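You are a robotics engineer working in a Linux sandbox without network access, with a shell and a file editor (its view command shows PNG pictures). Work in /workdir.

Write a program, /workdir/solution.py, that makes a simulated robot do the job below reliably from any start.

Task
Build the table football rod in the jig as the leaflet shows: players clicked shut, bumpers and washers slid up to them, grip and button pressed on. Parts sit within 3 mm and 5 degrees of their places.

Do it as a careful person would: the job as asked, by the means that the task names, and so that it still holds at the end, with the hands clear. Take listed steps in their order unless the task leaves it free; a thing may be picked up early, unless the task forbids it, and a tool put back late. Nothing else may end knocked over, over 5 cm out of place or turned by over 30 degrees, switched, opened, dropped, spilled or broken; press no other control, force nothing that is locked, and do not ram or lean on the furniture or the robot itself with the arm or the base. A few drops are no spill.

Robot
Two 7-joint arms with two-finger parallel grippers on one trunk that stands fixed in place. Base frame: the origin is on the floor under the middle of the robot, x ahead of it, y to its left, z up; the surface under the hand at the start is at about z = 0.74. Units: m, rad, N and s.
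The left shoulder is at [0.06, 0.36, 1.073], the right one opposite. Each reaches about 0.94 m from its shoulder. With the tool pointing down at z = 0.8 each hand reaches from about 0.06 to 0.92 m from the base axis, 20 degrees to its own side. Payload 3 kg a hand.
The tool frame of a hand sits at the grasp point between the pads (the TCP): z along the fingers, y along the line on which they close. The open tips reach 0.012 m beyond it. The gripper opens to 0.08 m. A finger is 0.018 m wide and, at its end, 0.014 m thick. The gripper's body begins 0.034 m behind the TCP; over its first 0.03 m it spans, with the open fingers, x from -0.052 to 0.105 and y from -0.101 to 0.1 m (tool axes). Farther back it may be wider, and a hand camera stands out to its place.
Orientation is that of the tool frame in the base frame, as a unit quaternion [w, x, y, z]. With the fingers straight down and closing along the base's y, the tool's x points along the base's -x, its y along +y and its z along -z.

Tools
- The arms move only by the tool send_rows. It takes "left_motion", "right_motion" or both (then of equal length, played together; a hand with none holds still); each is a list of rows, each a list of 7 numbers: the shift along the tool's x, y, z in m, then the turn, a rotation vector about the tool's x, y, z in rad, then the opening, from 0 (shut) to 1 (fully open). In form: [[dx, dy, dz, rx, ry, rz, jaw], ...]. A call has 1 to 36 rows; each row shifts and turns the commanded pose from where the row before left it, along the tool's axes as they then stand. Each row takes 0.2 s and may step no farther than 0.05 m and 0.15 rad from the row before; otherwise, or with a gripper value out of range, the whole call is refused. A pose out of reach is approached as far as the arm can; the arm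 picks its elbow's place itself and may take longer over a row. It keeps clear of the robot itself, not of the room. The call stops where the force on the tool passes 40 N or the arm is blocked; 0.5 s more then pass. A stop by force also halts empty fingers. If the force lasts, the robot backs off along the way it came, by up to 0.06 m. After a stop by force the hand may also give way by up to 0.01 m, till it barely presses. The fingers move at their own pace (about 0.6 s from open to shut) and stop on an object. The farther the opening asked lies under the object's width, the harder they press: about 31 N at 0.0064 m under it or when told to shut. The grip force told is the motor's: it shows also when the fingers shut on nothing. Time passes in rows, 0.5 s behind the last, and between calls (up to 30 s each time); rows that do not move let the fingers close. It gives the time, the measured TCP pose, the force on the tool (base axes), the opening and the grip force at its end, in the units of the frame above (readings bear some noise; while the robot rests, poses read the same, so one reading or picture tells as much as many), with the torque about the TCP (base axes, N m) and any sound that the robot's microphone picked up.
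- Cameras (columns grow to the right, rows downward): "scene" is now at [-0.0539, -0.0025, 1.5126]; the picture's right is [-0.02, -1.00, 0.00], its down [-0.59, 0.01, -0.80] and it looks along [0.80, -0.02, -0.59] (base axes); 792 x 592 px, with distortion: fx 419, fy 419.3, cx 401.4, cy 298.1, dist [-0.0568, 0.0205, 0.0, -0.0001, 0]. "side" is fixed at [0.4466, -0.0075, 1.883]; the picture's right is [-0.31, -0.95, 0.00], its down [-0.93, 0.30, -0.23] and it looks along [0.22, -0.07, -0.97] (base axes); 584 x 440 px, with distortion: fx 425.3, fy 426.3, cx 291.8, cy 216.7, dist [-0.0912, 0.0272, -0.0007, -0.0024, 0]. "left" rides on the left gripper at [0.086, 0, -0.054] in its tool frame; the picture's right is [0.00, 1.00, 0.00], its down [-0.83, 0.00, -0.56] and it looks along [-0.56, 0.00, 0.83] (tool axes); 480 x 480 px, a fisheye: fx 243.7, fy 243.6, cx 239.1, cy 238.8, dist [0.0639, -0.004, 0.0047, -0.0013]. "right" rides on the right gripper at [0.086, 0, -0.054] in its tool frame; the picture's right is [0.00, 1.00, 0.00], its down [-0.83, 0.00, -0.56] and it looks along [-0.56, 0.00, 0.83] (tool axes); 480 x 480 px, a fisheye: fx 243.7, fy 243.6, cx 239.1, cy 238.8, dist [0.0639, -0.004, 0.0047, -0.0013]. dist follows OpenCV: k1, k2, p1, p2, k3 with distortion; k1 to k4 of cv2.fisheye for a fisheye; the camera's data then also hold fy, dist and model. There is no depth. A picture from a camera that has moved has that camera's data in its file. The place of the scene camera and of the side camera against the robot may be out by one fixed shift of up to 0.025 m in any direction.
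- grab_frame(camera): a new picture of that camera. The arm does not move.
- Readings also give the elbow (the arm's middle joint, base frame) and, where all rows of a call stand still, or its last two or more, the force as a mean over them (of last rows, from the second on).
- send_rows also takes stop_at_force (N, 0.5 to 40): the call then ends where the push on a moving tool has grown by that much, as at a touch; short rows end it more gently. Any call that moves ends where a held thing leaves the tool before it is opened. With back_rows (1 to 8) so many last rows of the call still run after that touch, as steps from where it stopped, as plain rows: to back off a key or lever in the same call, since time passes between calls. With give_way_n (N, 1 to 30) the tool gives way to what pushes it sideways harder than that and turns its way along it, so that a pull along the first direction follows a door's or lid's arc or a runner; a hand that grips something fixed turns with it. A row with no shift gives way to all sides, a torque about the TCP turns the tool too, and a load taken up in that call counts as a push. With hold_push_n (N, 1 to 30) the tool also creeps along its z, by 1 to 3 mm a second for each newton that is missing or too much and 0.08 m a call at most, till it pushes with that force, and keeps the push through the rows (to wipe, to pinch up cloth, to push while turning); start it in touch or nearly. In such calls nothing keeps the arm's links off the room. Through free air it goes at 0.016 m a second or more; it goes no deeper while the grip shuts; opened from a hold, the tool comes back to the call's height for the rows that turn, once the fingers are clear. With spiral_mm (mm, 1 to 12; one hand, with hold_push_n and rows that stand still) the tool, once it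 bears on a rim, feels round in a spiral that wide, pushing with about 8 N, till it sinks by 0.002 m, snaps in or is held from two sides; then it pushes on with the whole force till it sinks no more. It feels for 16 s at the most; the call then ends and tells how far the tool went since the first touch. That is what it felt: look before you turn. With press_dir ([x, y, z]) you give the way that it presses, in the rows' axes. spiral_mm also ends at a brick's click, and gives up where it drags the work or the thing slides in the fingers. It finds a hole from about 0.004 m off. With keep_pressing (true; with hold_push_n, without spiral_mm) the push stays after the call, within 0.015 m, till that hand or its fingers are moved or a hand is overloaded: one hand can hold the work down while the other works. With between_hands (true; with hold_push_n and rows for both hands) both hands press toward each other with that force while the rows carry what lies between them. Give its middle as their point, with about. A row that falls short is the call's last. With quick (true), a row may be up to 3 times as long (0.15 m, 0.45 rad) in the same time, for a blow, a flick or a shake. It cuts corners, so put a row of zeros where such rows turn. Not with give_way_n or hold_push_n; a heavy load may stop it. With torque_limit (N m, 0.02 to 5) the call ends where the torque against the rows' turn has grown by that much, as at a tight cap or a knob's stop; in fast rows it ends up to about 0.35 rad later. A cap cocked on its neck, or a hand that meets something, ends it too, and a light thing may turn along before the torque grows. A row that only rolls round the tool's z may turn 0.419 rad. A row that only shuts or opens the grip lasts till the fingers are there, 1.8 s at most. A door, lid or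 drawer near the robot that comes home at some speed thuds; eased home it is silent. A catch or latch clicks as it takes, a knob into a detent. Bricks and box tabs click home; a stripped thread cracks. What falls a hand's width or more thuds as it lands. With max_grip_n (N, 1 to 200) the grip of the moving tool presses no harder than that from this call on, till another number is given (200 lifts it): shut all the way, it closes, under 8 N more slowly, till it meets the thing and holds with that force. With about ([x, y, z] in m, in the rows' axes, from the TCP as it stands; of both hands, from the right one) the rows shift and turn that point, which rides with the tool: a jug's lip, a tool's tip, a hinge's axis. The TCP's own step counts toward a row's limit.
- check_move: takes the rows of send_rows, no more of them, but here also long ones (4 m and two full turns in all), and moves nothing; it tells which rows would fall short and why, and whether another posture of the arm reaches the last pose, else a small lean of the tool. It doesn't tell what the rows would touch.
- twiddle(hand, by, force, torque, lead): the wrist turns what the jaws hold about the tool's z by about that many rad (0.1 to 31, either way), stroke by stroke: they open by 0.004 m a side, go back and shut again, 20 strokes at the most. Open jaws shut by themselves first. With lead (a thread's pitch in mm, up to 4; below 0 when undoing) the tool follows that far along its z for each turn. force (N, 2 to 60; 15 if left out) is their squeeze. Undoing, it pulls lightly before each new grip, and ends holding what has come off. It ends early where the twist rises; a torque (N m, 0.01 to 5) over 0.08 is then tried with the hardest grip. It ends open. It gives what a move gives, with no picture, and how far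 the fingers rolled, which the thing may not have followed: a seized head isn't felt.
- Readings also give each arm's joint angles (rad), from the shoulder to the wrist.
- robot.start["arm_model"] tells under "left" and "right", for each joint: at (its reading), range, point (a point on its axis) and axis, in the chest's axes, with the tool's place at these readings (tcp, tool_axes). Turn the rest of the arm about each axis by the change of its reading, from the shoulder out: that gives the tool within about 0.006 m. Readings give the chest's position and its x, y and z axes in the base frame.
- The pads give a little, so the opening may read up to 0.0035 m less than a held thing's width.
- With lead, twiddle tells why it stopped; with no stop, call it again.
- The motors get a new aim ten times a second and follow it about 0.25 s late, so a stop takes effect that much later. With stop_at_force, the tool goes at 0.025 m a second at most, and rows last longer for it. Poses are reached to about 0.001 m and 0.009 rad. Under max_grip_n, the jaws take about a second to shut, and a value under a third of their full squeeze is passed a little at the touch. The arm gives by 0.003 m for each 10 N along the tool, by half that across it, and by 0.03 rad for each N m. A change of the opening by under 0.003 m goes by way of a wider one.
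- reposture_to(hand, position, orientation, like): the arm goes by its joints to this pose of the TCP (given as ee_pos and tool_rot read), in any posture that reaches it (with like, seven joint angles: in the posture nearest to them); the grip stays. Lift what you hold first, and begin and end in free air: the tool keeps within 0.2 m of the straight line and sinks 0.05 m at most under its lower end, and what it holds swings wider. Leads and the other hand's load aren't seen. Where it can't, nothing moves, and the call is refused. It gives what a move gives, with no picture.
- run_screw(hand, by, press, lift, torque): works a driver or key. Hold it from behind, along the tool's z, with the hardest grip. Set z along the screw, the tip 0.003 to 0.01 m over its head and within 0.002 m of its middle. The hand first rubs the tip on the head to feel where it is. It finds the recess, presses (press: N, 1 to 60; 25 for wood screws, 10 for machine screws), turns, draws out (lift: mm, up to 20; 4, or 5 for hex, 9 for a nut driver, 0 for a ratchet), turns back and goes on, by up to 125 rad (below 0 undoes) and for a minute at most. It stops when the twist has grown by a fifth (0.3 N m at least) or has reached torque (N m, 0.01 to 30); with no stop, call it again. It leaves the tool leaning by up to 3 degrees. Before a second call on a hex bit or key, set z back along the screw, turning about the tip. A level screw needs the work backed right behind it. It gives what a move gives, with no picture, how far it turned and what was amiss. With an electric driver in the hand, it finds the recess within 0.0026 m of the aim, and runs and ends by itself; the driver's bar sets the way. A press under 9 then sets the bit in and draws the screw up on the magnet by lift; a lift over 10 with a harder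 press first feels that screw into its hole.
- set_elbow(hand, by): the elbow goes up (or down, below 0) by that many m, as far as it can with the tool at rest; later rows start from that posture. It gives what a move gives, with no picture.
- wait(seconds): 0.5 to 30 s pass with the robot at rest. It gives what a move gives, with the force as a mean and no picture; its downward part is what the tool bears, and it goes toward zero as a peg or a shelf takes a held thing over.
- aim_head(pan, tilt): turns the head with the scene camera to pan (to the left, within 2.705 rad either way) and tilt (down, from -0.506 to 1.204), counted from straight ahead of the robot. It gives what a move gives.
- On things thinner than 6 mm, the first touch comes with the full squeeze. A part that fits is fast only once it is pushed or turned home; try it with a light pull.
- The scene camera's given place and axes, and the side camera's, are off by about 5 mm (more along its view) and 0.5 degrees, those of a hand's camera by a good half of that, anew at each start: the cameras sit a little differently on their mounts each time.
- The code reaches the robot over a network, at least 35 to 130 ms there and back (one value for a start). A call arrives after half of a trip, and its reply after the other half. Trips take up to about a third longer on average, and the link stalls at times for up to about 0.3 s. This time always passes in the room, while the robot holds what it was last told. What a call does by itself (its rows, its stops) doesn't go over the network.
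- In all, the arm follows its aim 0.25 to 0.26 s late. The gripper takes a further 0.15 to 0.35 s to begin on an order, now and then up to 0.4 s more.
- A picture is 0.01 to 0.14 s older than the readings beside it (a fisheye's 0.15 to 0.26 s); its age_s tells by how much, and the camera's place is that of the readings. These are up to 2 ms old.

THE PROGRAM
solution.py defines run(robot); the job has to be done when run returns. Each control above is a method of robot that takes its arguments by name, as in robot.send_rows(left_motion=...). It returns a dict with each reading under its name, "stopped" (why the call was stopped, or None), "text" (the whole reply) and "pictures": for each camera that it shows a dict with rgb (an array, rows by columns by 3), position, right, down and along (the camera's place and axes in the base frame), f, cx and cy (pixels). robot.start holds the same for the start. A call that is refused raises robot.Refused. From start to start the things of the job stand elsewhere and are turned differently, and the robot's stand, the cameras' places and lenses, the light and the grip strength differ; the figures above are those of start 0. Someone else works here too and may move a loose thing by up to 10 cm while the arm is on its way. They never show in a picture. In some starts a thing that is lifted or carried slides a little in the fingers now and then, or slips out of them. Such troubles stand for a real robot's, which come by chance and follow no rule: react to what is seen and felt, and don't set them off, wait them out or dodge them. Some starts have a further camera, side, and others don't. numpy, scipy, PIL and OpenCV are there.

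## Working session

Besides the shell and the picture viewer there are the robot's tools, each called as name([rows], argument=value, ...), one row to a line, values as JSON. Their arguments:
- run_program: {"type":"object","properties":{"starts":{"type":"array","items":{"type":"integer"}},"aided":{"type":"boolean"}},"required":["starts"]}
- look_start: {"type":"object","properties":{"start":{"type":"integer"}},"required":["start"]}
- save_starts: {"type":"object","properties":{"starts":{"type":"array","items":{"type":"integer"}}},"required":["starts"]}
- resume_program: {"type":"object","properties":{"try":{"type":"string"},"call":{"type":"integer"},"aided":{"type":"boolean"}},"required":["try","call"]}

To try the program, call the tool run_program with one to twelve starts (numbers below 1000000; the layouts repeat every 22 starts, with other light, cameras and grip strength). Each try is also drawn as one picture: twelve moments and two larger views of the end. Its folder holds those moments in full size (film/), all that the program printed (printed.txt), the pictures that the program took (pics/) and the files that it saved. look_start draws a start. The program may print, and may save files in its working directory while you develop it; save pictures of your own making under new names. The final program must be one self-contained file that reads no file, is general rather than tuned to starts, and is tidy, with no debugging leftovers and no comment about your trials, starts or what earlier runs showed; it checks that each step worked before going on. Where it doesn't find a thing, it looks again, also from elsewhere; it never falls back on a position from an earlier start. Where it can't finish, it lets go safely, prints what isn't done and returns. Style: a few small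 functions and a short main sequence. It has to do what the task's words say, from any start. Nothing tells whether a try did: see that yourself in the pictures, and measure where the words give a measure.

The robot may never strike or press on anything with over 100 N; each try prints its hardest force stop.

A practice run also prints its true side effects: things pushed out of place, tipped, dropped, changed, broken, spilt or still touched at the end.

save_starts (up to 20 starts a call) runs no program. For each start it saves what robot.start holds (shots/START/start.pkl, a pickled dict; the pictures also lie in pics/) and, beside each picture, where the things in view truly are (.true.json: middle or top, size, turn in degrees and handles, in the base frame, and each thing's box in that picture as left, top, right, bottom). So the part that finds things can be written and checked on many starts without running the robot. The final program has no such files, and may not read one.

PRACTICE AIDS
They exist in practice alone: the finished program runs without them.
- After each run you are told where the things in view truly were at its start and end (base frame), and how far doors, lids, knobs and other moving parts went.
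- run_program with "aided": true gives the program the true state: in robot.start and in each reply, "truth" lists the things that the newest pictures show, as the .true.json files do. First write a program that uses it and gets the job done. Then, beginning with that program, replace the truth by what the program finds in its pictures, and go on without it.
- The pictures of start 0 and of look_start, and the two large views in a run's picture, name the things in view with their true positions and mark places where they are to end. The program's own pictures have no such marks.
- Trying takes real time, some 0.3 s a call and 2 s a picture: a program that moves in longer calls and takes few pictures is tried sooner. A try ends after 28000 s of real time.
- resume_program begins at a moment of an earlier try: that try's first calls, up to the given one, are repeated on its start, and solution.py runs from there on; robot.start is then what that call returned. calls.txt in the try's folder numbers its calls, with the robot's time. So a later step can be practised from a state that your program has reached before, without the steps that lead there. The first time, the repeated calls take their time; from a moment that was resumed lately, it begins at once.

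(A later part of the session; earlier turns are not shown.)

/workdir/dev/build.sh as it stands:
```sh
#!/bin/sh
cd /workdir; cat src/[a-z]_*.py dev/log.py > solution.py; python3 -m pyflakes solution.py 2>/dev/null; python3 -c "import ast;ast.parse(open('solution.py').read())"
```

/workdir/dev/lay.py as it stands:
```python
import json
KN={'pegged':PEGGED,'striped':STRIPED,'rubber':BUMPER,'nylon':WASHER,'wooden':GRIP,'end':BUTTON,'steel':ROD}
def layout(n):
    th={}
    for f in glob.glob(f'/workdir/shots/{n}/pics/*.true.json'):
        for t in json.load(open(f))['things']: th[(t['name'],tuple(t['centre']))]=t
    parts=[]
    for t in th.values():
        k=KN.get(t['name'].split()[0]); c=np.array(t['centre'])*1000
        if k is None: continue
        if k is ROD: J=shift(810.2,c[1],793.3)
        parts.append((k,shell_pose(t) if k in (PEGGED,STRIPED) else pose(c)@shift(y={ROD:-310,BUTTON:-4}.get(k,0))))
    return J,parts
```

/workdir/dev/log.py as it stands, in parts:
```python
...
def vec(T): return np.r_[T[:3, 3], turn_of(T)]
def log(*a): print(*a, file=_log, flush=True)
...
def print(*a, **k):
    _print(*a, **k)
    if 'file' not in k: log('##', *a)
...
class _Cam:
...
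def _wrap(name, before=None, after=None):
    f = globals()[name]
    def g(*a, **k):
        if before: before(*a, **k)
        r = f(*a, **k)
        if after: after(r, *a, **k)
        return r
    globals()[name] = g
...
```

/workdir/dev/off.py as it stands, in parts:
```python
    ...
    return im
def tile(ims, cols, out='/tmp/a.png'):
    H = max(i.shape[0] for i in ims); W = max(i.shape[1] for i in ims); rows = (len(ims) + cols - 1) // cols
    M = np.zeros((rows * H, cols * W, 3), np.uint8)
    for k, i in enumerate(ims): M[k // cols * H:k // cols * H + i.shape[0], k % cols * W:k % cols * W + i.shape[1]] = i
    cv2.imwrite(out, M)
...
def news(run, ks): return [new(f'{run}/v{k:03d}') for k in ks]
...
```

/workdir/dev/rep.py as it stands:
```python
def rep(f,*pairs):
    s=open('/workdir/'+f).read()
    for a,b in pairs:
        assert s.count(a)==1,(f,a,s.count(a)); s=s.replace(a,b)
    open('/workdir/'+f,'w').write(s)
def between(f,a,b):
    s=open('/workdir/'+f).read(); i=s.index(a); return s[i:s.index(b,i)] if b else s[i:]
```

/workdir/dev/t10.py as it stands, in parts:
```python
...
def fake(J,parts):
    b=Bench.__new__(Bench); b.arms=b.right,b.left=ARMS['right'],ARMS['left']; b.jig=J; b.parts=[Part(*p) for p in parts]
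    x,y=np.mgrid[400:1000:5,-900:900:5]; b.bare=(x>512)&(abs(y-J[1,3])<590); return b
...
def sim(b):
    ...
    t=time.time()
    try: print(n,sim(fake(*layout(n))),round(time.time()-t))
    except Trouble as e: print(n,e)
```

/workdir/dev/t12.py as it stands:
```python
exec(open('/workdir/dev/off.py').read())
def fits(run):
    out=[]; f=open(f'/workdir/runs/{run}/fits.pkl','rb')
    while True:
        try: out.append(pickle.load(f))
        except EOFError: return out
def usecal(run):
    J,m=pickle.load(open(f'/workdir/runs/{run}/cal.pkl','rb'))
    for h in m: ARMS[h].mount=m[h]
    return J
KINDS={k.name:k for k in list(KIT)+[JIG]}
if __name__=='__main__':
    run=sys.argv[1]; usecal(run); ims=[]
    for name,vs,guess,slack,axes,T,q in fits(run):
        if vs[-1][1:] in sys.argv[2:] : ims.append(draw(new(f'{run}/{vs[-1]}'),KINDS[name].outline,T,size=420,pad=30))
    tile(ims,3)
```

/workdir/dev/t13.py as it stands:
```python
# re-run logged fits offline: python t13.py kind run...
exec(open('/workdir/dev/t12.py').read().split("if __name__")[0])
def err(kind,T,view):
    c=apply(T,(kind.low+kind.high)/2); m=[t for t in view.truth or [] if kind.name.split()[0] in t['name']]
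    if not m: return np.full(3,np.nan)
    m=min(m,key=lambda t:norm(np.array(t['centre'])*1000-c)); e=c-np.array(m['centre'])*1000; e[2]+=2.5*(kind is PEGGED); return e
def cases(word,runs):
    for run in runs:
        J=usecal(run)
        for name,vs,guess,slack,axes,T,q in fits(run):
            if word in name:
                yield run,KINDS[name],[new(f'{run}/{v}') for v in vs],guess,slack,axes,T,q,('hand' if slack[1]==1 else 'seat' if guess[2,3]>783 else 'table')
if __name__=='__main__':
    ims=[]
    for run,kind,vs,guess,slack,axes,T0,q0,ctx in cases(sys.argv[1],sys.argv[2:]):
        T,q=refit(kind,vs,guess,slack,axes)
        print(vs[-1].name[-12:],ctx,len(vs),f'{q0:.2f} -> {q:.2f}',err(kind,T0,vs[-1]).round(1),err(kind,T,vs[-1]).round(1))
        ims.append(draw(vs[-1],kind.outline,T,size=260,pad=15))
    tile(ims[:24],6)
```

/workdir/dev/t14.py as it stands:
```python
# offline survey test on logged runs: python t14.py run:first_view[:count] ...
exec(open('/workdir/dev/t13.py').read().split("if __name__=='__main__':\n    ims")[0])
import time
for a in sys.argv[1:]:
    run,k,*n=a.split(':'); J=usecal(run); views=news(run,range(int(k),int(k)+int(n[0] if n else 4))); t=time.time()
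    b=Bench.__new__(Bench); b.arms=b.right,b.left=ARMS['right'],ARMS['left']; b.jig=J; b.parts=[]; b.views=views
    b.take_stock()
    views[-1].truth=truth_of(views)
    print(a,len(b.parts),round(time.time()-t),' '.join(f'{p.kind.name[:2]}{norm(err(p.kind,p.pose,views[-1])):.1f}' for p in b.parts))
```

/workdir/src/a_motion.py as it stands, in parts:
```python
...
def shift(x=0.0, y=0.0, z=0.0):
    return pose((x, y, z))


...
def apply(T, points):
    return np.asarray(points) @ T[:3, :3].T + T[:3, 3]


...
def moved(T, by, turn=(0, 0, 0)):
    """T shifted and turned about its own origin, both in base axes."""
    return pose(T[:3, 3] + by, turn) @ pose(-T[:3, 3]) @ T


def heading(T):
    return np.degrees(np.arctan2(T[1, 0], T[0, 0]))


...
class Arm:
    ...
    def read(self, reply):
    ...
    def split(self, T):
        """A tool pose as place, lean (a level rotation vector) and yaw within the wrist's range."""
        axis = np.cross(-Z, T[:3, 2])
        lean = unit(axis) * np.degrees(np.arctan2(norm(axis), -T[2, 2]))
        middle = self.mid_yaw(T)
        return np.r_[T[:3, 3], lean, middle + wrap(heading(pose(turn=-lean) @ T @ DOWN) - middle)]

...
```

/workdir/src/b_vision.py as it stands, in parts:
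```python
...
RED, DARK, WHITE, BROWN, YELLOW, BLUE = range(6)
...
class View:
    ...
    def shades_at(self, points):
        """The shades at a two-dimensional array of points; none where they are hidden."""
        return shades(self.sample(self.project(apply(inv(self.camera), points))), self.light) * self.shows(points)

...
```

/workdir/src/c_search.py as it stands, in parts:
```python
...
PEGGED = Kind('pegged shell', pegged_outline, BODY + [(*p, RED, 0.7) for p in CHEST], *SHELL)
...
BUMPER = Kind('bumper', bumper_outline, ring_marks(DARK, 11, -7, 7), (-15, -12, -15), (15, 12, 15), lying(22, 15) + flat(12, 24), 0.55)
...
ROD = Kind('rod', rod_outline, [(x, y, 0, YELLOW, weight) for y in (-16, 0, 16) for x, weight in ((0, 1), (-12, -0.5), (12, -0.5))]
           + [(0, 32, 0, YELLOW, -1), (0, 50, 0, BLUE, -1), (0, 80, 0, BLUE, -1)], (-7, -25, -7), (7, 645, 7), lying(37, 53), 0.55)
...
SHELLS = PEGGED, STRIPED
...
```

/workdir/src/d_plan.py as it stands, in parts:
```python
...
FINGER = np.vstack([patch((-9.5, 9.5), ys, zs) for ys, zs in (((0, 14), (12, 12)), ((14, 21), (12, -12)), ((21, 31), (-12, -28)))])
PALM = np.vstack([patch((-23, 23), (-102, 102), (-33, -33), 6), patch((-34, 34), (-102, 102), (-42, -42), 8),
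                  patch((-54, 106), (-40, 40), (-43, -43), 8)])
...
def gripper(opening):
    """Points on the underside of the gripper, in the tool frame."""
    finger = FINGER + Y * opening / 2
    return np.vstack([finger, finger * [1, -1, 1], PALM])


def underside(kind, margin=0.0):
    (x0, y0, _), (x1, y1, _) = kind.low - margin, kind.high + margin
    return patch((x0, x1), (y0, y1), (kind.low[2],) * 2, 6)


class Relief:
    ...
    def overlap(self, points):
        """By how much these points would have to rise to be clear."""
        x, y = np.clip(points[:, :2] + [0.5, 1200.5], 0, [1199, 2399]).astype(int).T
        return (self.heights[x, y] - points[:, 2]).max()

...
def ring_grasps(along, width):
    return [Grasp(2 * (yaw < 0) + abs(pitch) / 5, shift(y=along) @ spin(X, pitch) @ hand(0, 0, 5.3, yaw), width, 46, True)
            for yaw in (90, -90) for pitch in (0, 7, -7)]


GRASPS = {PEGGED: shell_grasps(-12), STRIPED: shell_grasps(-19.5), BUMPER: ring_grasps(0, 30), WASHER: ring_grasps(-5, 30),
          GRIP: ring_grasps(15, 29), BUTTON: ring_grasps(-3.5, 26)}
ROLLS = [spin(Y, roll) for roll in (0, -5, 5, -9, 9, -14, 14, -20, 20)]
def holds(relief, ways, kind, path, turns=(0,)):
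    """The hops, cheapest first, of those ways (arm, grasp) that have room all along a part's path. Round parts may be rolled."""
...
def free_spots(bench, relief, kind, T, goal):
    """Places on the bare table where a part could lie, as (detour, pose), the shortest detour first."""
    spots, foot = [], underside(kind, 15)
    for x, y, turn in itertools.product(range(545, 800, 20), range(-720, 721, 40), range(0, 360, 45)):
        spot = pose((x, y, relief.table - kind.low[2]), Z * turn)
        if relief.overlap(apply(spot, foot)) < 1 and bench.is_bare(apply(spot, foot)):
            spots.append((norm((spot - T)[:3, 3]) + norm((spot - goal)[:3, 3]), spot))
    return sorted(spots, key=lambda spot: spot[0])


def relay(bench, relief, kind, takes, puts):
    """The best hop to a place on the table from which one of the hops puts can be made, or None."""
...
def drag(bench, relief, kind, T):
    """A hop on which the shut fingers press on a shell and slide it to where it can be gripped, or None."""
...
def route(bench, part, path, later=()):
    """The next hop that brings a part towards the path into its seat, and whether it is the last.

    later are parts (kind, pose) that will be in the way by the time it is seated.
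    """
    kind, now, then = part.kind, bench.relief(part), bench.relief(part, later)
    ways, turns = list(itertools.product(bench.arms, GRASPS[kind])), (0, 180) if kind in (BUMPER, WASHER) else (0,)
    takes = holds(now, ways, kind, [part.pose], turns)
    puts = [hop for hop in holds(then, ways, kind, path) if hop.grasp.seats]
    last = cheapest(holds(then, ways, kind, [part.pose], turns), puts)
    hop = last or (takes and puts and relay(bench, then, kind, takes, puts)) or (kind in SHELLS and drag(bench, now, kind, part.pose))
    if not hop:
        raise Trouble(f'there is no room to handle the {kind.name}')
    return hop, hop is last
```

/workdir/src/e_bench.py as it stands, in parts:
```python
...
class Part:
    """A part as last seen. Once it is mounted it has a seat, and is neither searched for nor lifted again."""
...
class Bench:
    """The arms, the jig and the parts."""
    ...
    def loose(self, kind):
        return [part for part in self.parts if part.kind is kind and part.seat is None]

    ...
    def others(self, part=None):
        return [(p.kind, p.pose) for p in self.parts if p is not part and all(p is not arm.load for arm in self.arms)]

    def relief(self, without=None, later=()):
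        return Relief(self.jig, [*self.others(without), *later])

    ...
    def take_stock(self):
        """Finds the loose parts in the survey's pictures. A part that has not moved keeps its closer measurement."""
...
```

```bash
cd /workdir; sed -n '/== left striped/,$p' runs/018_start2/log.txt | cut -c1-170 | head -24; echo; grep -v "fit \|search" runs/018_start9/log.txt | cut -c1-170 | head -24;  grep "search pegged" runs/018_start9/log.txt | head -3
```

```text
== left striped shell (call 230, real 598s)
  fit stripe ['v055'] q1.00 [ 621.9 -579.2  745.3] d [-0.1  1.1 -1.5 -0.1 -0.7 -0.2] err [ 0.4  1.  -0.5] -0.0 tilt 0
  fit stripe ['v055', 'v056'] q0.95 [ 621.9 -579.3  746. ] d [-0.  -0.2 -0.8 -0.5 -0.7  0.1] err [0.3 0.9 0.1] 0.1 tilt 0
  hop right last cost 6.5 open 50 [ 640. -568.  755.   -6.   10.    0.   32.] -> [788.  40. 808.  -0. -12.   0. 180.]
   c238 t396 r [ 641.1 -567.3  755.1] w50.2 F [-1.5  0.   0.6] {'stop_a': 6}  
   c240 t400 r [ 641.  -567.2  780.1] w33.3 F [ 0.3 -0.2 -0.5] {'stop_a': 20}  
  fit stripe ['v057'] q0.80 [810.5  39.3 829.1] d [-0.6  0.3  0.7  0.1 -0.9 -0.2] err [-1.5 -0.7 -0.5] -0.0 tilt 0
   c245 t410 r [787.7  40.9 808.8] w33.3 F [ 0.2 -0.8  0.3] {'stop_a': 5} STOP 
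  gap 0.6
   c246 t412 r [787.3  41.1 808.1] w33.3 F [-0.8  0.   0.7] {'hold_p': 10, 'spiral': 3} stopped in row 3 (right hand): it sank and bears again, or is held from two sides;
  fit stripe ['v058', 'v059'] q0.89 [809.5  40.7 798.6] d [-0.7  0.5 -1.1 -0.4  0.8 -0.3] err [-1.5 -0.2 -1.1] -0.3 tilt 0
== right bumper (call 251, real 657s)
## right bumper: there is no room to handle the bumper
  search grip v060 4 1 / 1 [ 642. -101.  762.   -0.]
  search bumper v060 4 2 / 2 [ 639. -265.  762.   -0.] [639.   5. 762. 178.]
  search washer v060 4 2 / 2 [641.  55. 762.  -1.] [ 642. -316.  764.    4.]
  search button v060 4 1 / 1 [ 641. -204.  761.   -0.]
## right bumper: there is no room to handle the bumper
  search grip v064 4 1 / 1 [ 642. -102.  762.   -0.]
  search bumper v064 4 2 / 2 [ 639. -266.  763.    1.] [639.   5. 762.   0.]
  search washer v064 4 2 / 2 [641.  55. 762.   0.] [ 642. -317.  765.   -2.]
  search button v064 4 1 / 1 [ 641. -204.  762.   -1.]
## right bumper: there is no room to handle the bumper
  search grip v068 4 1 / 1 [ 642. -101.  762.   -1.]

jig [810.1  70.  793.   -0.    0.   -0. ] [-0.8 -0.   1.1 -0.5  0.2 -0. ] [-0.3 -2.7  2.1 -0.4  0.2  0.1]
== right pegged shell (call 28, real 102s)
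  hop left via cost 0.0 open 0 [641. 342. 765.   0.  -0.   0.  -0.] -> [666. 325. 765.   0.  -0.   0.   0.]
   c34 t78 l [640.8 342.1 770.3] w0.0 F [ 1.   0.3 -0.4] {'stop_a': 2} STOP 
   c35 t80 l [666.2 324.9 770.4] w0.0 F [-1.6  0.3  4.8] {'hold_p': 4}  
  hop left via cost 0.0 open 0 [665. 326. 765.   0.  -0.   0.   0.] -> [695. 323. 765.   0.  -0.   0.   0.]
   c42 t87 l [664.5 326.  770.2] w0.0 F [ 0.4 -0.1  1.2] {'stop_a': 2} STOP 
   c43 t88 l [694.7 323.8 770.2] w0.0 F [-0.8  0.6  4.6] {'hold_p': 4}  
  hop left via cost 0.0 open 0 [690. 323. 765.   0.  -0.   0.   0.] -> [700. 352. 765.   0.  -0.   0.  -0.]
   c50 t96 l [689.1 323.4 770.2] w0.0 F [-0.1 -0.2 -0.2] {'stop_a': 2} STOP 
   c51 t98 l [699.1 351.6 770.2] w0.0 F [ 0.7 -1.   3.9] {'hold_p': 4}  
  hop left via cost 0.0 open 0 [700. 350. 765.   0.  -0.   0.   0.] -> [698. 320. 765.   0.  -0.   0.  -0.]
   c58 t105 l [700.5 351.7 770.2] w0.0 F [-0.9 -0.1  0.3] {'stop_a': 2} STOP 
   c59 t107 l [697.5 321.6 770.4] w0.0 F [-1.9  2.5  5.7] {'hold_p': 4}  
  hop left via cost 0.0 open 0 [697. 330. 765.  -0.  -0.   0.   0.] -> [682. 356. 765.  -0.  -0.   0.  -0.]
   c66 t115 l [698.3 329.7 770.3] w0.0 F [-0.2  0.4  0.3] {'stop_a': 2} STOP 
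   c67 t117 l [682.6 355.  770.3] w0.0 F [ 0.8 -0.7  4.1] {'hold_p': 4}  
## right pegged shell: the pegged shell cannot be gripped properly
  hop left via cost 0.0 open 0 [681. 356. 765.  -0.  -0.   0.  -0.] -> [682. 326. 765.  -0.  -0.   0.   0.]
   c83 t155 l [680.9 355.8 770.1] w0.0 F [0.2 1.1 1.1] {'stop_a': 2} STOP 
   c84 t157 l [682.8 325.8 770.5] w0.0 F [-0.9  1.5  3.4] {'hold_p': 4}  
  hop left via cost 0.0 open 0 [684. 326. 765.  -0.  -0.   0.   0.] -> [691. 356. 765.  -0.  -0.   0.  -0.]
   c91 t164 l [683.7 325.  770.2] w0.0 F [ 1.1  0.7 -0.9] {'stop_a': 2} STOP 
   c92 t166 l [690.9 354.4 770.1] w0.0 F [-0.5 -1.1  2.6] {'hold_p': 4}  
  search pegged v000 4 3 / 3 [640. 332. 746. -94.] [806. 388. 746. -27.] [778. 527. 746.  -0.]
  search pegged v024 4 3 / 3 [682. 346. 746. -89.] [806. 388. 746. -27.] [778. 527. 746.   0.]
  search pegged v038 4 3 / 3 [806. 388. 746. -27.] [695. 320. 746. -86.] [778. 527. 745.  -0.]
```

```bash
cd /workdir; cat >> dev/log.py <<'EOF'
_dumps = [0]
def _dump(b, *a):
    pickle.dump(([(p.kind.name, p.pose, p.seat) for p in b.parts], b.bare, [v.name for v in b.views]), open(f'state{_dumps[0]}.pkl', 'wb')); log(f'  state{_dumps[0]}'); _dumps[0] += 1
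_wrap('recover', _dump)
EOF
cat > /tmp/t.py <<'EOF'
exec(open('/workdir/dev/t13.py').read().split("if __name__=='__main__':\n    ims")[0])
def bench(run,ks,mounted=()):
    J=usecal(run); b=Bench.__new__(Bench); b.arms=b.right,b.left=ARMS['right'],ARMS['left']; b.jig=J; b.parts=[]; b.views=news(run,ks)
    for k,T in mounted: p=Part(k,T); p.seat=T; b.parts.append(p)
    b.take_stock(); return b
b=bench('018_start9',range(4))
im=np.repeat(b.bare[::-1,::-1,None]*np.uint8(255),3,2)
cv2.imwrite('/tmp/a.png',cv2.resize(im,None,fx=3,fy=3,interpolation=0))
seat=b.jig@shift(0,-170,-6.5)
for p in b.loose(PEGGED):
    r=b.relief(p); ways=list(itertools.product(b.arms,GRASPS[PEGGED]))
    takes=holds(r,ways,PEGGED,[p.pose]); puts=[h for h in holds(r,ways,PEGGED,[seat]) if h.grasp.seats]
    print(vec(p.pose),len(takes),{h.arm.name for h in takes},len(puts),{h.arm.name for h in puts},len(free_spots(b,r,PEGGED,p.pose,seat)))
    print([(int(s[0,3]),int(s[1,3]),int(heading(s))) for _,s in free_spots(b,r,PEGGED,p.pose,seat) if -50<s[1,3]<350])
run='018_start2'; F=fits(run); last={}
for name,vs,guess,slack,axes,T,q in F:
    if slack[1]==5 and guess[2,3]>783: last[name,round(T[1,3]/50)]=(KINDS[name],T)
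b=bench(run,range(60,64),last.values())
for p in b.parts: print(p.kind.name,vec(p.pose))
seat=b.jig@shift(y=-199); p=b.loose(BUMPER)[0]; r=b.relief(p); g=GRASPS[BUMPER][0]
for T in p.pose,seat@shift(y=-191),seat:
    print([ (round(r.overlap(apply(T@R@g.tool,gripper(46)[:2*len(FINGER)])),1),round(r.overlap(apply(T@R@g.tool,PALM)),1)) for R in ROLLS])
EOF
python /tmp/t.py
```

```text
[640.4  331.97 746.52  -0.    -0.   -93.85] 82 {'left'} 12 {'right'} 252
[(645, 320, 0), (605, 320, 180), (605, 320, -135), (585, 240, 89), (585, 240, -90), (585, 280, 89), (585, 280, -90), (585, 200, 89), (585, 200, -90), (585, 160, 89), (585, 160, -90), (585, 320, 89), (585, 320, -90), (585, 120, 89), (585, 120, -90), (585, 80, 89), (585, 80, -90), (585, 40, 89), (585, 40, -90), (585, 0, 89), (585, 0, -90), (585, -40, 89), (585, -40, -90)]
[805.68 388.3  746.52   0.     0.   -27.24] 40 {'left'} 12 {'right'} 226
[(585, 160, 89), (585, 160, -90), (585, 120, 89), (585, 120, -90), (585, 200, 89), (585, 200, -90), (585, 80, 89), (585, 80, -90), (585, 240, 89), (585, 240, -90), (585, 40, 89), (585, 40, -90), (585, 280, 89), (585, 280, -90), (585, 0, 89), (585, 0, -90), (585, 320, 89), (585, 320, -90), (585, -40, 89), (585, -40, -90)]
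[778.1  526.73 746.52   0.     0.    -0.4 ] 80 {'left'} 12 {'right'} 351
[(585, 240, 89), (585, 240, -90), (585, 200, 89), (585, 200, -90), (585, 280, 89), (585, 280, -90), (585, 160, 89), (585, 160, -90), (585, 320, 89), (585, 320, -90), (585, 120, 89), (585, 120, -90), (585, 80, 89), (585, 80, -90), (585, 40, 89), (585, 40, -90), (585, 0, 89), (585, 0, -90), (585, -40, 89), (585, -40, -90)]
pegged shell [ 809.88 -300.22  786.98    1.81    1.3    -0.54]
pegged shell [ 809.73 -130.18  786.65    0.83    0.5    -0.34]
pegged shell [810.39  40.99 786.45   0.    -0.08   0.01]
rod [ 810.04 -473.97  793.21   -0.06    0.     -0.  ]
striped shell [ 810.89 -299.76  798.6    -0.81   -0.2     0.32]
striped shell [ 809.46 -128.84  799.29    0.39    0.61    0.13]
striped shell [809.5   40.69 798.62  -0.36   0.82  -0.29]
grip [ 642.44 -101.17  762.47   -0.05    0.     -0.22]
bumper [ 638.85 -265.44  761.62   -0.13    0.     -0.13]
bumper [638.77   4.88 761.93   0.    -0.   178.11]
washer [641.2   55.16 762.13  -0.02   0.    -0.75]
washer [ 641.6  -316.49  763.91   -0.02    0.      3.97]
button [ 641.14 -203.65  760.53   -0.04    0.     -0.2 ]
[(np.float64(-14.6), np.float64(5.5)), (np.float64(-11.4), np.float64(-2.2)), (np.float64(-11.4), np.float64(14.6)), (np.float64(-8.9), np.float64(-9.1)), (np.float64(-3.1), np.float64(21.9)), (np.float64(-5.9), np.float64(-18.0)), (np.float64(-1.2), np.float64(31.3)), (np.float64(0.9), np.float64(-22.4)), (np.float64(0.9), np.float64(42.7))]
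[(np.float64(-46.4), np.float64(-31.4)), (np.float64(-43.2), np.float64(-31.0)), (np.float64(-43.2), np.float64(-31.0)), (np.float64(-40.7), np.float64(-31.4)), (np.float64(-40.7), np.float64(-31.4)), (np.float64(-37.6), np.float64(-31.0)), (np.float64(-37.6), np.float64(-31.0)), (np.float64(-34.1), np.float64(-32.1)), (np.float64(-34.1), np.float64(-32.1))]
[(np.float64(9.4), np.float64(-26.1)), (np.float64(11.3), np.float64(-19.1)), (np.float64(12.6), np.float64(-22.7)), (np.float64(12.9), np.float64(-13.4)), (np.float64(15.1), np.float64(-20.6)), (np.float64(14.7), np.float64(-6.0)), (np.float64(18.1), np.float64(-17.2)), (np.float64(18.0), np.float64(1.1)), (np.float64(21.6), np.float64(-14.8))]
```

View /tmp/a.png

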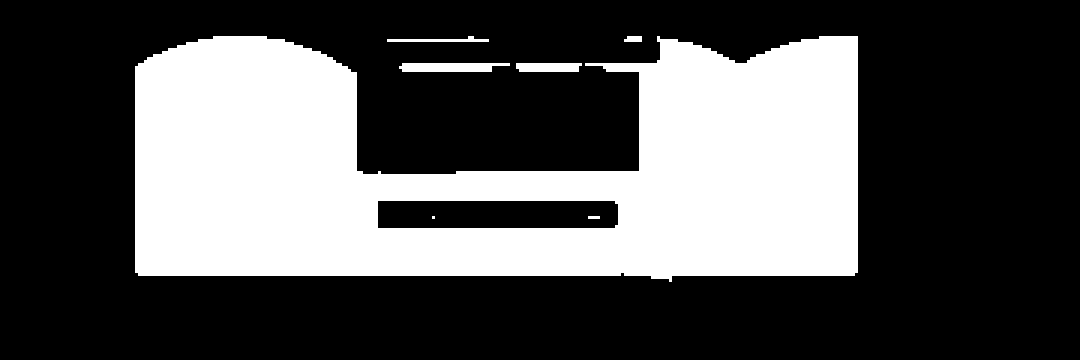

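```bash
cd /workdir; python - <<'EOF'
exec(open('dev/rep.py').read())
rep('src/d_plan.py',
 ("BUMPER: ring_grasps(0, 30)","BUMPER: ring_grasps(-3, 30)"),
 ("spots, foot = [], underside(kind, 15)","spots, foot = [], underside(kind, 10)"),
 ("range(545, 800, 20)","range(535, 800, 10)"),
 ("""    hop = last or (takes and puts and relay(bench, then, kind, takes, puts)) or (kind in SHELLS and drag(bench, now, kind, part.pose))
""","""    hop = last or (puts and relay(bench, then, kind, takes, puts) if takes else kind in SHELLS and drag(bench, now, kind, part.pose))
"""))
rep('src/e_bench.py',
 ("""        return [(p.kind, p.pose) for p in self.parts if p is not part and all(p is not arm.load for arm in self.arms)]
""","""        lying = [p for p in self.parts if p is not part and all(p is not arm.load for arm in self.arms)]
        return [(p.kind, p.pose if p.seat is None else p.seat) for p in lying]
"""))
rep('dev/t10.py',("(x>512)","(x>542)"),
 ("""    try: print(n,sim(fake(*layout(n))),round(time.time()-t))""","""    rng=np.random.default_rng(n); J,parts=layout(n%22)
    parts=[(k,moved(T,rng.uniform(-1.5,1.5,3)*[1,1,k not in SHELLS],rng.uniform(-2,2)*Z*(k is not ROD))) for k,T in parts]
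    try: print(n,sim(fake(J,parts)),round(time.time()-t))"""))
EOF
seq 22 43 | xargs -P 2 -n 1 timeout 400 python dev/t10.py 2>&1 | cut -c1-200
cat > /tmp/t.py <<'EOF'
exec(open('/workdir/dev/t13.py').read().split("if __name__=='__main__':\n    ims")[0])
for run in sorted(glob.glob('/workdir/runs/01[678]*')):
    run=run[14:]; J=usecal(run); cells=np.moveaxis(np.mgrid[400:1000:5,-900:900:5,740:741],0,-1)[:,:,0]
    bare=np.any([v.shades_at(cells)[BLUE]>.3 for v in news(run,range(4))],0); i,j=np.where(bare); print(run,round(J[1,3]),400+5*np.where(bare.sum(1)>50)[0].min(),-900+5*j.min(),-900+5*j.max())
EOF
python /tmp/t.py
```

```text
23 R2|l5>655,120,0 R1|l7>795,160,0 L3|st:r7>745,-440,0|rod[20, 25]|R0|R0|L6|R0|L3|R0|L3|R0|R1 8
22 R0|l5>655,120,0 R1|L3|st:r3>715,-440,45|rod[20, 25]|R0|R0|r13>575,-240,-90 L2|R0|L3|R0|L3|R0|R1 10
24 R4|l6>655,120,0 R1|l7>795,160,0 L3|st:rD0>836,-434,91|st:r6>745,-480,0|rod[20, 25]|R0|R2|R6|R0|L3|R0|L3|R0|R1 7
25 R2|l7>655,120,0 R1|L3|st:r5>755,-520,90|rod[20, 25]|R0|R0|R4|R0|L3|R0|L3|R0|R1 7
26 R2|l5>655,120,0 R1|L5|rod[20, 25]|R0|R0|R9|R0|L3|R0|L3|R0|R1 6
27 R0|l6>655,120,0 R1|L5|st:r4>745,-480,45|rod[20, 25]|R0|R0|R4|R0|L3|R0|L3|R0|R1 7
28 R2|l6>655,120,0 R1|L3|rod[20, 25]|R0|R0|R6|R0|L3|R0|L3|R0|R1 6
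29 l6>645,120,0 R0|l6>645,120,0 R0|l20>745,120,0 L4|rod[20, 29]|R0|R0|r11>725,-480,0 R3|R0|L4|R0|L3|R0|R2 9
30 l7>605,120,-135 R0|l10>655,120,0 R1|L4|st:r7>755,-520,90|rod[20, 25]|R0|R0|R4|R0|L3|R0|L3|R0|R1 7
31 l8>575,240,90 R3|L2|L0|st:r9>575,-120,-90|rod[25, 20]|R1|L1|r9>585,-200,-90 L0|R2|L0|R1|L0|R0|R0 8
32 R2|l8>655,120,0 R1|r16>655,120,0 L3|rod[20, 25]|R0|R0|R4|R0|L3|R0|L3|R0|R1 7
33 R0|l5>655,120,0 R1|L3|st:rD0>834,-467,-103|st:r7>635,-400,45|rod[20, 25]|R0|R0|R4|R0|L3|R0|L3|R0|R1 6
34 l8>655,120,0 R0|l8>655,120,0 R1|l15>795,160,0 L3|rod[20, 25]|R0|R0|r10>575,-240,-90 L2|R0|L3|R0|L3|R0|R1 10
35 R0|R3|L3|st:r5>745,-440,0|rod[20, 25]|R0|R0|R4|R0|L3|R0|L3|R0|R1 4
36 R2|l4>655,120,0 R0|l18>795,120,0 L4|st:r8>635,-520,-45|rod[20, 29]|R0|R0|R3|R0|L4|R0|L3|R0|R2 7
37 R2|l5>655,120,0 R1|L3|st:r9>575,-160,90|st:r4>745,-440,0|rod[20, 25]|R0|R0|R4|R0|L3|R0|L3|R0|R1 7
38 R4|l5>655,120,0 R0|L6|st:r8>705,-520,0|rod[20, 29]|R0|R0|R5|R0|L4|R0|L3|R0|R2 6
39 l10>575,160,90 R1|L2|l8>775,360,0 L0|st:r10>575,-200,-90|rod[25, 20]|R1|L1|r7>585,-200,-90 L0|R2|L0|R1|L0|R0|R0 9
40 R4|l7>655,120,0 R1|L3|st:r17>675,-400,0|rod[20, 25]|R0|R0|R6|R0|L3|R0|L3|R0|R1 6
41 l8>595,160,180 R0|L7|L1|st:r5>745,-440,0|rod[20, 20]|R0|R1|R7|R0|L2|R0|L2|R0|R0 5
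42 R0|l5>655,120,0 R1|L3|st:rD0>821,-547,88|st:r6>705,-400,0|rod[20, 25]|R0|R0|r13>745,-440,0 R4|R0|L3|R0|L3|R0|R1 7
43 R0|l5>655,120,0 R1|L3|st:rD0>683,-373,93|st:r6>755,-520,90|rod[20, 25]|R0|R0|R4|R0|L3|R0|L3|R0|R1 6
016_start1 -130 540 -730 560
016_start21 -130 540 -730 470
016_start7 -180 540 -780 455
017_start1 -130 540 -730 555
017_start21 -130 540 -730 470
017_start7 -180 540 -780 420
018_start14 -180 540 -780 455
018_start2 -130 540 -730 475
018_start9 70 540 -530 670
```

```bash
cd /workdir; sh dev/build.sh
```

```text
(no output)
```

run_program(starts=[2,9,14,0], aided=true)

```text
start 2: the program ran to its end; ended at 854 s after 473 calls; force stops 1, the hardest at 40 N; side effects: none; picture: runs/019_start2/film.png
truly, at the start (base frame, m): steel rod middle [0.905, -0.13, 0.777], turned 90.0 degrees; pegged player shell middle [0.755, 0.308, 0.749], turned -121.0 degrees; pegged player shell middle [0.818, 0.18, 0.749], turned 39.0 degrees; pegged player shell middle [0.636, 0.201, 0.749], turned 114.0 degrees; rubber bumper middle [0.639, 0.005, 0.763], turned 0.0 degrees; nylon washer middle [0.641, 0.056, 0.763], turned -180.0 degrees; rubber bumper middle [0.639, -0.265, 0.763], turned 0.0 degrees; nylon washer middle [0.642, -0.316, 0.763], turned -180.0 degrees; striped player shell middle [0.641, -0.568, 0.746], turned 122.0 degrees; striped player shell middle [0.635, -0.415, 0.746], turned 110.0 degrees; striped player shell middle [0.863, -0.47, 0.746], turned 0.0 degrees; wooden grip middle [0.641, -0.1, 0.762], turned 180.0 degrees; end button middle [0.641, -0.199, 0.761], turned 134.0 degrees
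truly, at the end (base frame, m): steel rod middle [0.81, -0.163, 0.793], turned 157.0 degrees; pegged player shell middle [0.787, -0.129, 0.789], turned -89.0 degrees; pegged player shell middle [0.787, 0.041, 0.789], turned -89.0 degrees; pegged player shell middle [0.787, -0.299, 0.789], turned -89.0 degrees; rubber bumper middle [0.81, 0.071, 0.792], turned 0.0 degrees; nylon washer middle [0.809, 0.087, 0.792], turned -180.0 degrees; rubber bumper middle [0.81, -0.328, 0.792], turned 0.0 degrees; nylon washer middle [0.81, -0.344, 0.792], turned -180.0 degrees; striped player shell middle [0.787, 0.041, 0.8], turned -89.0 degrees; striped player shell middle [0.787, -0.129, 0.8], turned -89.0 degrees; striped player shell middle [0.787, -0.299, 0.8], turned -89.0 degrees; wooden grip middle [0.81, -0.501, 0.793], turned 180.0 degrees; end button middle [0.81, -0.551, 0.793], turned 180.0 degrees; floor fan vanes middle [0.45, 0.764, 0.99], turned to 0.0 degrees (shut 0.0, open 180.0)
truly, parts that move: floor fan vanes turns from 0 (shut) to 180 (open) degrees: 0 at the start, 0 to 0 on the way, 0 at the end
left washer: the washer is not where it was expected
left washer: the washer is not where it was expected
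button: the fingers did not close on the button
button: stopped in row 3 (right hand): the force on the tool changed by as much as was asked; the commanded pose now lies on the row's line, as far along as the tool got
While putting the button back: stopped in row 2 (right hand): the force on the tool passed its limit at 40 N (the readings are from after the stop); the commanded pose is now the measured one
The rod is built.

start 9: the program ran to its end; ended at 830 s after 431 calls; force stops 0; side effects: none; picture: runs/019_start9/film.png
truly, at the start (base frame, m): steel rod middle [0.905, 0.07, 0.777], turned 90.0 degrees; pegged player shell middle [0.642, 0.355, 0.749], turned 176.0 degrees; pegged player shell middle [0.756, 0.527, 0.749], turned -90.0 degrees; pegged player shell middle [0.786, 0.399, 0.749], turned -117.0 degrees; rubber bumper middle [0.639, 0.205, 0.763], turned 0.0 degrees; nylon washer middle [0.641, 0.256, 0.763], turned -180.0 degrees; rubber bumper middle [0.639, -0.065, 0.763], turned 0.0 degrees; nylon washer middle [0.641, -0.116, 0.763], turned -180.0 degrees; striped player shell middle [0.611, -0.205, 0.746], turned -100.0 degrees; striped player shell middle [0.806, -0.285, 0.746], turned -177.0 degrees; striped player shell middle [0.627, -0.379, 0.746], turned 158.0 degrees; wooden grip middle [0.641, 0.1, 0.762], turned 180.0 degrees; end button middle [0.641, 0.001, 0.761], turned 134.0 degrees
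truly, at the end (base frame, m): steel rod middle [0.81, 0.035, 0.793], turned 158.0 degrees; pegged player shell middle [0.788, -0.099, 0.789], turned -90.0 degrees; pegged player shell middle [0.787, 0.239, 0.789], turned -91.0 degrees; pegged player shell middle [0.787, 0.071, 0.789], turned -90.0 degrees; rubber bumper middle [0.809, 0.268, 0.792], turned 178.0 degrees; nylon washer middle [0.809, 0.286, 0.792], turned 0.0 degrees; rubber bumper middle [0.811, -0.13, 0.792], turned 0.0 degrees; nylon washer middle [0.811, -0.146, 0.792], turned -180.0 degrees; striped player shell middle [0.788, -0.099, 0.8], turned -90.0 degrees; striped player shell middle [0.787, 0.07, 0.8], turned -89.0 degrees; striped player shell middle [0.787, 0.239, 0.8], turned -90.0 degrees; wooden grip middle [0.641, 0.1, 0.762], turned 180.0 degrees; end button middle [0.641, 0.001, 0.761], turned 134.0 degrees
left washer: the washer is not where it was expected
left washer: the washer is not where it was expected
left washer: the washer is not where it was expected
left washer: the washer is not where it was expected
left washer: the washer is not where it was expected
left washer: the washer is not where it was expected
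Not done: left washer, grip, button

start 14: the program ran to its end; ended at 720 s after 378 calls; force stops 0; side effects: none; picture: runs/019_start14/film.png
truly, at the start (base frame, m): steel rod middle [0.905, -0.18, 0.777], turned 90.0 degrees; pegged player shell middle [0.871, 0.162, 0.749], turned -65.0 degrees; pegged player shell middle [0.67, 0.215, 0.749], turned -101.0 degrees; pegged player shell middle [0.68, 0.113, 0.749], turned -81.0 degrees; rubber bumper middle [0.639, -0.045, 0.763], turned 0.0 degrees; nylon washer middle [0.641, 0.006, 0.763], turned -180.0 degrees; rubber bumper middle [0.639, -0.315, 0.763], turned 0.0 degrees; nylon washer middle [0.642, -0.366, 0.763], turned -180.0 degrees; striped player shell middle [0.682, -0.612, 0.746], turned -94.0 degrees; striped player shell middle [0.687, -0.49, 0.746], turned -137.0 degrees; striped player shell middle [0.832, -0.498, 0.746], turned -171.0 degrees; wooden grip middle [0.641, -0.15, 0.762], turned 180.0 degrees; end button middle [0.641, -0.249, 0.761], turned 134.0 degrees
truly, at the end (base frame, m): steel rod middle [0.81, -0.217, 0.793], turned 8.0 degrees; pegged player shell middle [0.788, -0.011, 0.789], turned -91.0 degrees; pegged player shell middle [0.787, -0.18, 0.789], turned -91.0 degrees; pegged player shell middle [0.787, -0.35, 0.789], turned -91.0 degrees; rubber bumper middle [0.811, 0.019, 0.792], turned 0.0 degrees; nylon washer middle [0.641, 0.006, 0.763], turned -180.0 degrees; rubber bumper middle [0.81, -0.383, 0.792], turned 0.0 degrees; nylon washer middle [0.642, -0.366, 0.763], turned -180.0 degrees; striped player shell middle [0.788, -0.01, 0.8], turned -92.0 degrees; striped player shell middle [0.787, -0.35, 0.8], turned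 -92.0 degrees; striped player shell middle [0.787, -0.18, 0.8], turned -92.0 degrees; wooden grip middle [0.641, -0.15, 0.762], turned 180.0 degrees; end button middle [0.641, -0.249, 0.761], turned 134.0 degrees; floor fan vanes middle [0.45, 0.714, 0.99], turned to 0.0 degrees (shut 0.0, open 180.0)
truly, parts that move: floor fan vanes turns from 0 (shut) to 180 (open) degrees: 0 at the start, 0 to 0 on the way, 0 at the end
right striped shell: the striped shell has slid in the fingers
left bumper: out of reach
left bumper: out of reach
left bumper: out of reach
left bumper: out of reach
left bumper: out of reach
left bumper: out of reach
Not done: left bumper, right washer, left washer, grip, button

start 0: the program ran to its end; ended at 838 s after 433 calls; force stops 0; side effects: none; picture: runs/019_start0/film.png
truly, at the start (base frame, m): steel rod middle [0.905, -0.13, 0.777], turned 90.0 degrees; pegged player shell middle [0.641, 0.116, 0.749], turned -115.0 degrees; pegged player shell middle [0.776, 0.279, 0.749], turned 8.0 degrees; pegged player shell middle [0.672, 0.287, 0.749], turned 170.0 degrees; rubber bumper middle [0.639, 0.005, 0.763], turned 0.0 degrees; nylon washer middle [0.641, 0.056, 0.763], turned -180.0 degrees; rubber bumper middle [0.639, -0.265, 0.763], turned 0.0 degrees; nylon washer middle [0.642, -0.316, 0.763], turned -180.0 degrees; striped player shell middle [0.714, -0.464, 0.746], turned -2.0 degrees; striped player shell middle [0.624, -0.427, 0.746], turned -24.0 degrees; striped player shell middle [0.766, -0.668, 0.746], turned 107.0 degrees; wooden grip middle [0.641, -0.1, 0.762], turned 180.0 degrees; end button middle [0.641, -0.199, 0.761], turned 134.0 degrees
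truly, at the end (base frame, m): steel rod middle [0.81, -0.165, 0.793], turned 7.0 degrees; pegged player shell middle [0.787, -0.299, 0.789], turned -90.0 degrees; pegged player shell middle [0.788, 0.04, 0.789], turned -90.0 degrees; pegged player shell middle [0.787, -0.13, 0.789], turned -90.0 degrees; rubber bumper middle [0.811, 0.069, 0.792], turned 0.0 degrees; nylon washer middle [0.811, 0.086, 0.792], turned -179.0 degrees; rubber bumper middle [0.809, -0.329, 0.792], turned 180.0 degrees; nylon washer middle [0.809, -0.345, 0.792], turned 180.0 degrees; striped player shell middle [0.787, -0.299, 0.8], turned -90.0 degrees; striped player shell middle [0.787, -0.13, 0.8], turned -90.0 degrees; striped player shell middle [0.788, 0.04, 0.8], turned -90.0 degrees; wooden grip middle [0.641, -0.1, 0.762], turned 180.0 degrees; end button middle [0.641, -0.199, 0.761], turned 134.0 degrees; floor fan vanes middle [0.45, 0.764, 0.99], turned to 0.0 degrees (shut 0.0, open 180.0)
truly, parts that move: floor fan vanes turns from 0 (shut) to 180 (open) degrees: 0 at the start, 0 to 0 on the way, 0 at the end
left striped shell: the striped shell has slid in the fingers
left washer: the washer is not where it was expected
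left washer: the washer is not where it was expected
left washer: the washer is not where it was expected
left washer: the washer is not where it was expected
left washer: the washer is not where it was expected
left washer: the washer is not where it was expected
Not done: left washer, grip, button
```

```bash
cd /workdir; sed -n '/== right washer/,$p' runs/019_start2/log.txt | grep -v "search" | sed 's/stopped in row [0-9]* (\w* hand): //; s/; the commanded.*goal//; s/the commanded pose is now the measured one//; s/ tilt 90//' | cut -c1-175; grep -B3 "slid in" runs/019_start*/log.txt | cut -c1-190;  sed -n '/== left bumper/,$p' runs/019_start14/log.txt | cut -c1-150 | head -14
```

```text
== right washer (call 298, real 941s)
  fit washer ['v070'] q0.88 [ 641.6 -317.   765.3] d [ 0.1 -1.3  0.5  0.2 -0.   0.3] err [-0.4 -1.   2.3] 
  fit washer ['v070', 'v071'] q0.87 [ 641.6 -315.9  763.6] d [ 0.   1.1 -1.8 -0.1  0.  -0.3] err [-0.4  0.1  0.6] 
  hop right last cost 0.2 open 46 [ 641. -321.  769.   -0.   -5.    0.   90.] -> [ 810. -349.  799.    0.    0.   -0.   90.]
   c308 t552 r [ 640.6 -320.9  769.5] w45.9 F [ 0.3 -0.4 -0.4] {'stop_a': 6}  
   c310 t556 r [ 641.3 -321.1  793.5] w28.5 F [ 0.  -0.3 -0.4] {'stop_a': 20}  
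  fit washer ['v072'] q0.35 [ 810.5 -506.6  790.4] d [-1.   0.2  0.2  0.   3.4  0.2] err [-0.5  1.4 -0.6] 
   c317 t572 r [ 808.  -348.8  798.9] w28.5 F [ 3.7 -3.2 -0.4] {'stop_a': 5}  
  got 166.9 of 166.5
  fit washer ['v073', 'v074'] q0.66 [ 808.7 -345.1  793.6] d [-1.5 -0.9  0.4 -0.1 -0.   0.9] err [-0.3 -1.1  1.6] 
== left washer (call 323, real 1020s)
  fit washer ['v075'] q0.76 [641.6  57.1 764.8] d [ 0.1  1.6  1.2 -0.1 -0.   0.1] err [0.6 1.1 1.8] 
  fit washer ['v075', 'v076'] q0.78 [641.6  56.2 763.3] d [-0.  -0.9 -1.5  0.1  0.   0.3] err [0.6 0.2 0.3] 
  hop left last cost 2.7 open 46 [641.  61. 769.   0.  -5.   0. -89.] -> [810.  90. 799.   0.   0.  -0. -90.]
   c333 t593 l [642.3  61.6 768.2] w45.9 F [ 0.2  0.7 -0.1] {'stop_a': 6}  
   c335 t597 l [641.9  60.7 793.4] w28.6 F [-0.7  0.5 -0.7] {'stop_a': 20}  
  fit washer ['v077'] q0.44 [809.7 181.2 794. ] d [ 0.5  0.1 -0.7  0.   3.2  0.1] err [-0.3  1.2  0. ] 
   c341 t609 l [809.6  90.7 797.2] w28.6 F [1.  0.9 0.3] {'stop_a': 5} STOP 
  got 95.7 of 96.5
  fit washer ['v078', 'v079'] q0.48 [809.4  86.6 793.3] d [-0.6  1.7  0.  -0.   0.  -0.1] err [-0.6  0.6  1.3] 
## left washer: the washer is not where it was expected
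  state0
  fit washer ['v084', 'v085'] q0.47 [809.5  86.2 793. ] d [-0.5  1.3 -0.3  0.1 -0.   0.4] err [-0.5  0.2  1. ] 
## left washer: the washer is not where it was expected
  state1
  fit washer ['v090', 'v091'] q0.50 [809.4  86.6 793.3] d [-0.6  1.7  0.   0.1  0.   2. ] err [-0.6  0.6  1.3] 
   c378 t685 l [811.  107.  796.5] w18.6 F [-0.1 -0.3 -0.6] {'stop_a': 5}  
   c379 t686 l [811.3  98.3 796.7] w18.6 F [-0.8 -0.2 -0.4] {'stop_a': 4}  
  fit washer ['v092', 'v093'] q0.50 [809.8  86.1 793.1] d [-0.2  1.2 -0.2  0.1  0.   0.4] err [-0.2  1.1  1.1] 
== grip (call 386, real 1215s)
  fit grip ['v094'] q0.64 [ 642.2 -100.9  762.4] d [ 0.2 -0.2 -0.1  0.1  0.   1.6] err [ 1.2 -0.9  0.4] 
  fit grip ['v094', 'v095'] q0.64 [ 641.8 -101.3  762.8] d [-0.4 -0.4  0.4  0.1  0.  -1. ] err [ 0.8 -1.3  0.8] 
  hop right last cost 0.0 open 46 [642. -86. 768.   0.   0.  -0.  90.] -> [ 810. -486.  798.    0.    0.   -0.   90.]
   c396 t710 r [641.2 -87.4 768.5] w46.7 F [-1.3  0.  -0.1] {'stop_a': 6}  
   c398 t714 r [641.9 -86.4 793.3] w28.1 F [ 0.   0.8 -0.4] {'stop_a': 20}  
  fit grip ['v096'] q0.90 [ 807.4 -548.7  789.4] d [-1.5  0.   0.5  0.  -0.   0.4] err [ 0.4  0.3 -0.6] 
   c404 t726 r [ 810.1 -488.2  798.8] w28.1 F [ 0.1  0.6 -0.8] {'stop_a': 5} STOP  snap
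  got 55.0 of 55.0
  fit grip ['v097', 'v098'] q0.62 [ 810.2 -499.4  791.8] d [ 0.   1.2 -1.3 -0.2 -0.   0.1] err [ 0.2  1.6 -1.2] 
== button (call 410, real 1281s)
  fit button ['v099'] q0.77 [ 641.2 -201.   759.4] d [ 0.2  2.3 -3.1  0.1 -0.  -2.7] err [ 0.3  2.  -1.6]  tilt 94
  fit button ['v099', 'v100'] q0.75 [ 641.2 -201.7  760.7] d [ 0.  -0.7  1.3  0.1 -0.   0.7] err [ 0.3  1.3 -0.3]  tilt 94
  hop right last cost 0.8 open 46 [ 641. -205.  766.    0.   -0.    0.   89.] -> [ 810. -558.  798.    0.    0.   -0.   90.]
   c418 t743 r [ 641.6 -205.8  764.2] w45.9 F [ 0.3 -0.5  0.3] {'stop_a': 6}  
## button: the fingers did not close on the button
  state2
  fit button ['v105'] q0.80 [ 641.2 -200.9  759.1] d [-0.1  0.7 -1.6  0.1 -0.  -0.3] err [ 0.2  2.1 -1.9]  tilt 94
  fit button ['v105', 'v106'] q0.74 [ 641.1 -201.9  760.8] d [-0.  -1.   1.8  0.1 -0.   0.4] err [ 0.2  1.1 -0.1]  tilt 94
  hop right last cost 0.8 open 46 [ 641. -205.  766.    0.   -0.    0.   89.] -> [ 810. -558.  798.    0.    0.   -0.   90.]
   c437 t787 r [ 641.2 -205.1  766.3] w45.5 F [ 0.2  0.3 -0.5] {'stop_a': 6}  
   c439 t790 r [ 640.2 -205.1  766.4] w27.8 F [ 0.7 -0.4 -0.3] {'stop_a': 20} STOP 
## button: the force on the tool changed by as much as was asked; the commanded pose now lies on the row's line, as far along as the tool got
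  state3
   c440 t791 r [ 640.2 -205.1  766.5] w27.8 F [3.2 0.8 0. ] {} the force on the tool passed its limit at 40 N (the readings are from after the stop);  
## While putting the button back: the force on the tool passed its limit at 40 N (the readings are from after the stop); 
  fit button ['v111'] q0.75 [ 639.4 -201.7  760.1] d [-1.8  0.2 -0.8  0.1 -0.   0. ] err [ 0.4  1.3 -0.9]  tilt 94
  fit button ['v111', 'v112'] q0.77 [ 639.3 -202.   760.7] d [-0.  -0.2  0.6  0.1 -0.  -0.3] err [ 0.4  1.  -0.3]  tilt 94
  hop right last cost 0.8 open 46 [ 639. -206.  766.    1.   -0.    0.   89.] -> [ 810. -558.  798.    0.    0.   -0.   90.]
   c458 t829 r [ 640.7 -205.8  766.8] w46.0 F [ 0.1 -0.3  0. ] {'stop_a': 6}  
   c460 t833 r [ 641.6 -205.4  791.6] w25.5 F [ 0.3 -0.1 -0.7] {'stop_a': 20}  
  fit button ['v113'] q0.70 [ 808.5 -571.5  792.5] d [-0.  -0.2 -0.5  0.  -1.2 -0.3] err [ 0.5  1.5 -0.4]  tilt 95
   c466 t842 r [ 810.  -563.1  798.5] w25.5 F [ 0.1  1.3 -1.7] {'stop_a': 5} STOP 
   c467 t844 r [ 809.8 -557.9  799.2] w25.5 F [ 0.9 -1.4 -2.6] {'hold_p': 10, 'spiral': 5} it sank and bears again, or is held from two sides;   snap
  got 16.5 of 16.0
  fit button ['v114', 'v115'] q0.86 [ 809.8 -554.4  793. ] d [-0.4  0.2 -0.1 -0.   0.  -0. ] err [-0.2  0.6  0. ] 
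## The rod is built.
runs/019_start0/log.txt-   c228 t387 l [ 574.8 -218.3  755.6] w50.2 F [-1.   0.2 -0.1] {'stop_a': 6}  
runs/019_start0/log.txt-   c230 t391 l [ 574.9 -218.   781.1] w33.0 F [-0.2 -0.2  0.1] {'stop_a': 20}  
runs/019_start0/log.txt-  fit stripe ['v055'] q0.67 [808.9  38.7 826.6] d [-0.6 -0.   2.9  0.7 -4.4  0. ] err [ 1.  -0.1 -0.1] -0.5 tilt 4
runs/019_start0/log.txt:## left striped shell: the striped shell has slid in the fingers
--
runs/019_start14/log.txt-   c187 t325 r [ 690.1 -490.2  753.8] w49.6 F [ 0.1 -0.2 -0.7] {'stop_a': 6}  
runs/019_start14/log.txt-   c189 t329 r [ 690.5 -491.3  777.9] w33.4 F [ 1.1  0.5 -0.1] {'stop_a': 20}  
runs/019_start14/log.txt-  fit stripe ['v045'] q0.64 [ 808.8 -349.1  824.2] d [-0.3  0.1  6.1  0.4 -3.8 -0.1] err [-0.2 -0.  -0.3] -0.2 tilt 3
runs/019_start14/log.txt:## right striped shell: the striped shell has slid in the fingers
== left bumper (call 305, real 881s)
  fit bumper ['v072'] q0.85 [638.9 -45.5 761.2] d [-0.1 -1.  -1.6 -0.1  0.   0.2] err [-0.1 -0.5 -1.8]  tilt 90
  fit bumper ['v072', 'v073'] q0.86 [638.6 -45.4 761.9] d [-0.3  0.2  0.7 -0.  -0.   0. ] err [-0.4 -0.4 -1.1]  tilt 90
  hop left last cost 3.5 open 46 [638. -42. 767.  -0.  -5.   0. -90.] -> [809.  22. 798.   0.  -9.   0. -90.]
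   c315 t539 l [638.8 -42.1 767.3] w46.2 F [-0.1 -0.4 -0.1] {'stop_a': 6}  
   c317 t543 l [637.8 -42.3 791.6] w28.6 F [-0.1 -0.1 -0.1] {'stop_a': 20}  
  fit bumper ['v074'] q0.67 [807.1 143.7 795.7] d [-0.1  0.1 -2.2  0.   1.  -0. ] err [ 0.1 -0.3 -0.3]  tilt 90
   c323 t557 l [810.1  21.8 795.8] w28.6 F [-0.8  0.6 -0.7] {'stop_a': 5} STOP 
  got 121.9 of 121.0
   c326 t562 l [809.9  35.  821.5] w45.9 F [-0.1 -0.1 -0.4] {} out of reach 
## left bumper: out of reach
  state1
  search grip v075 4 1 / 1 [ 642. -151.  763.    1.]
  search washer v075 4 2 / 2 [ 642. -366.  762.   -1.] [642.   6. 764.  -0.]
```

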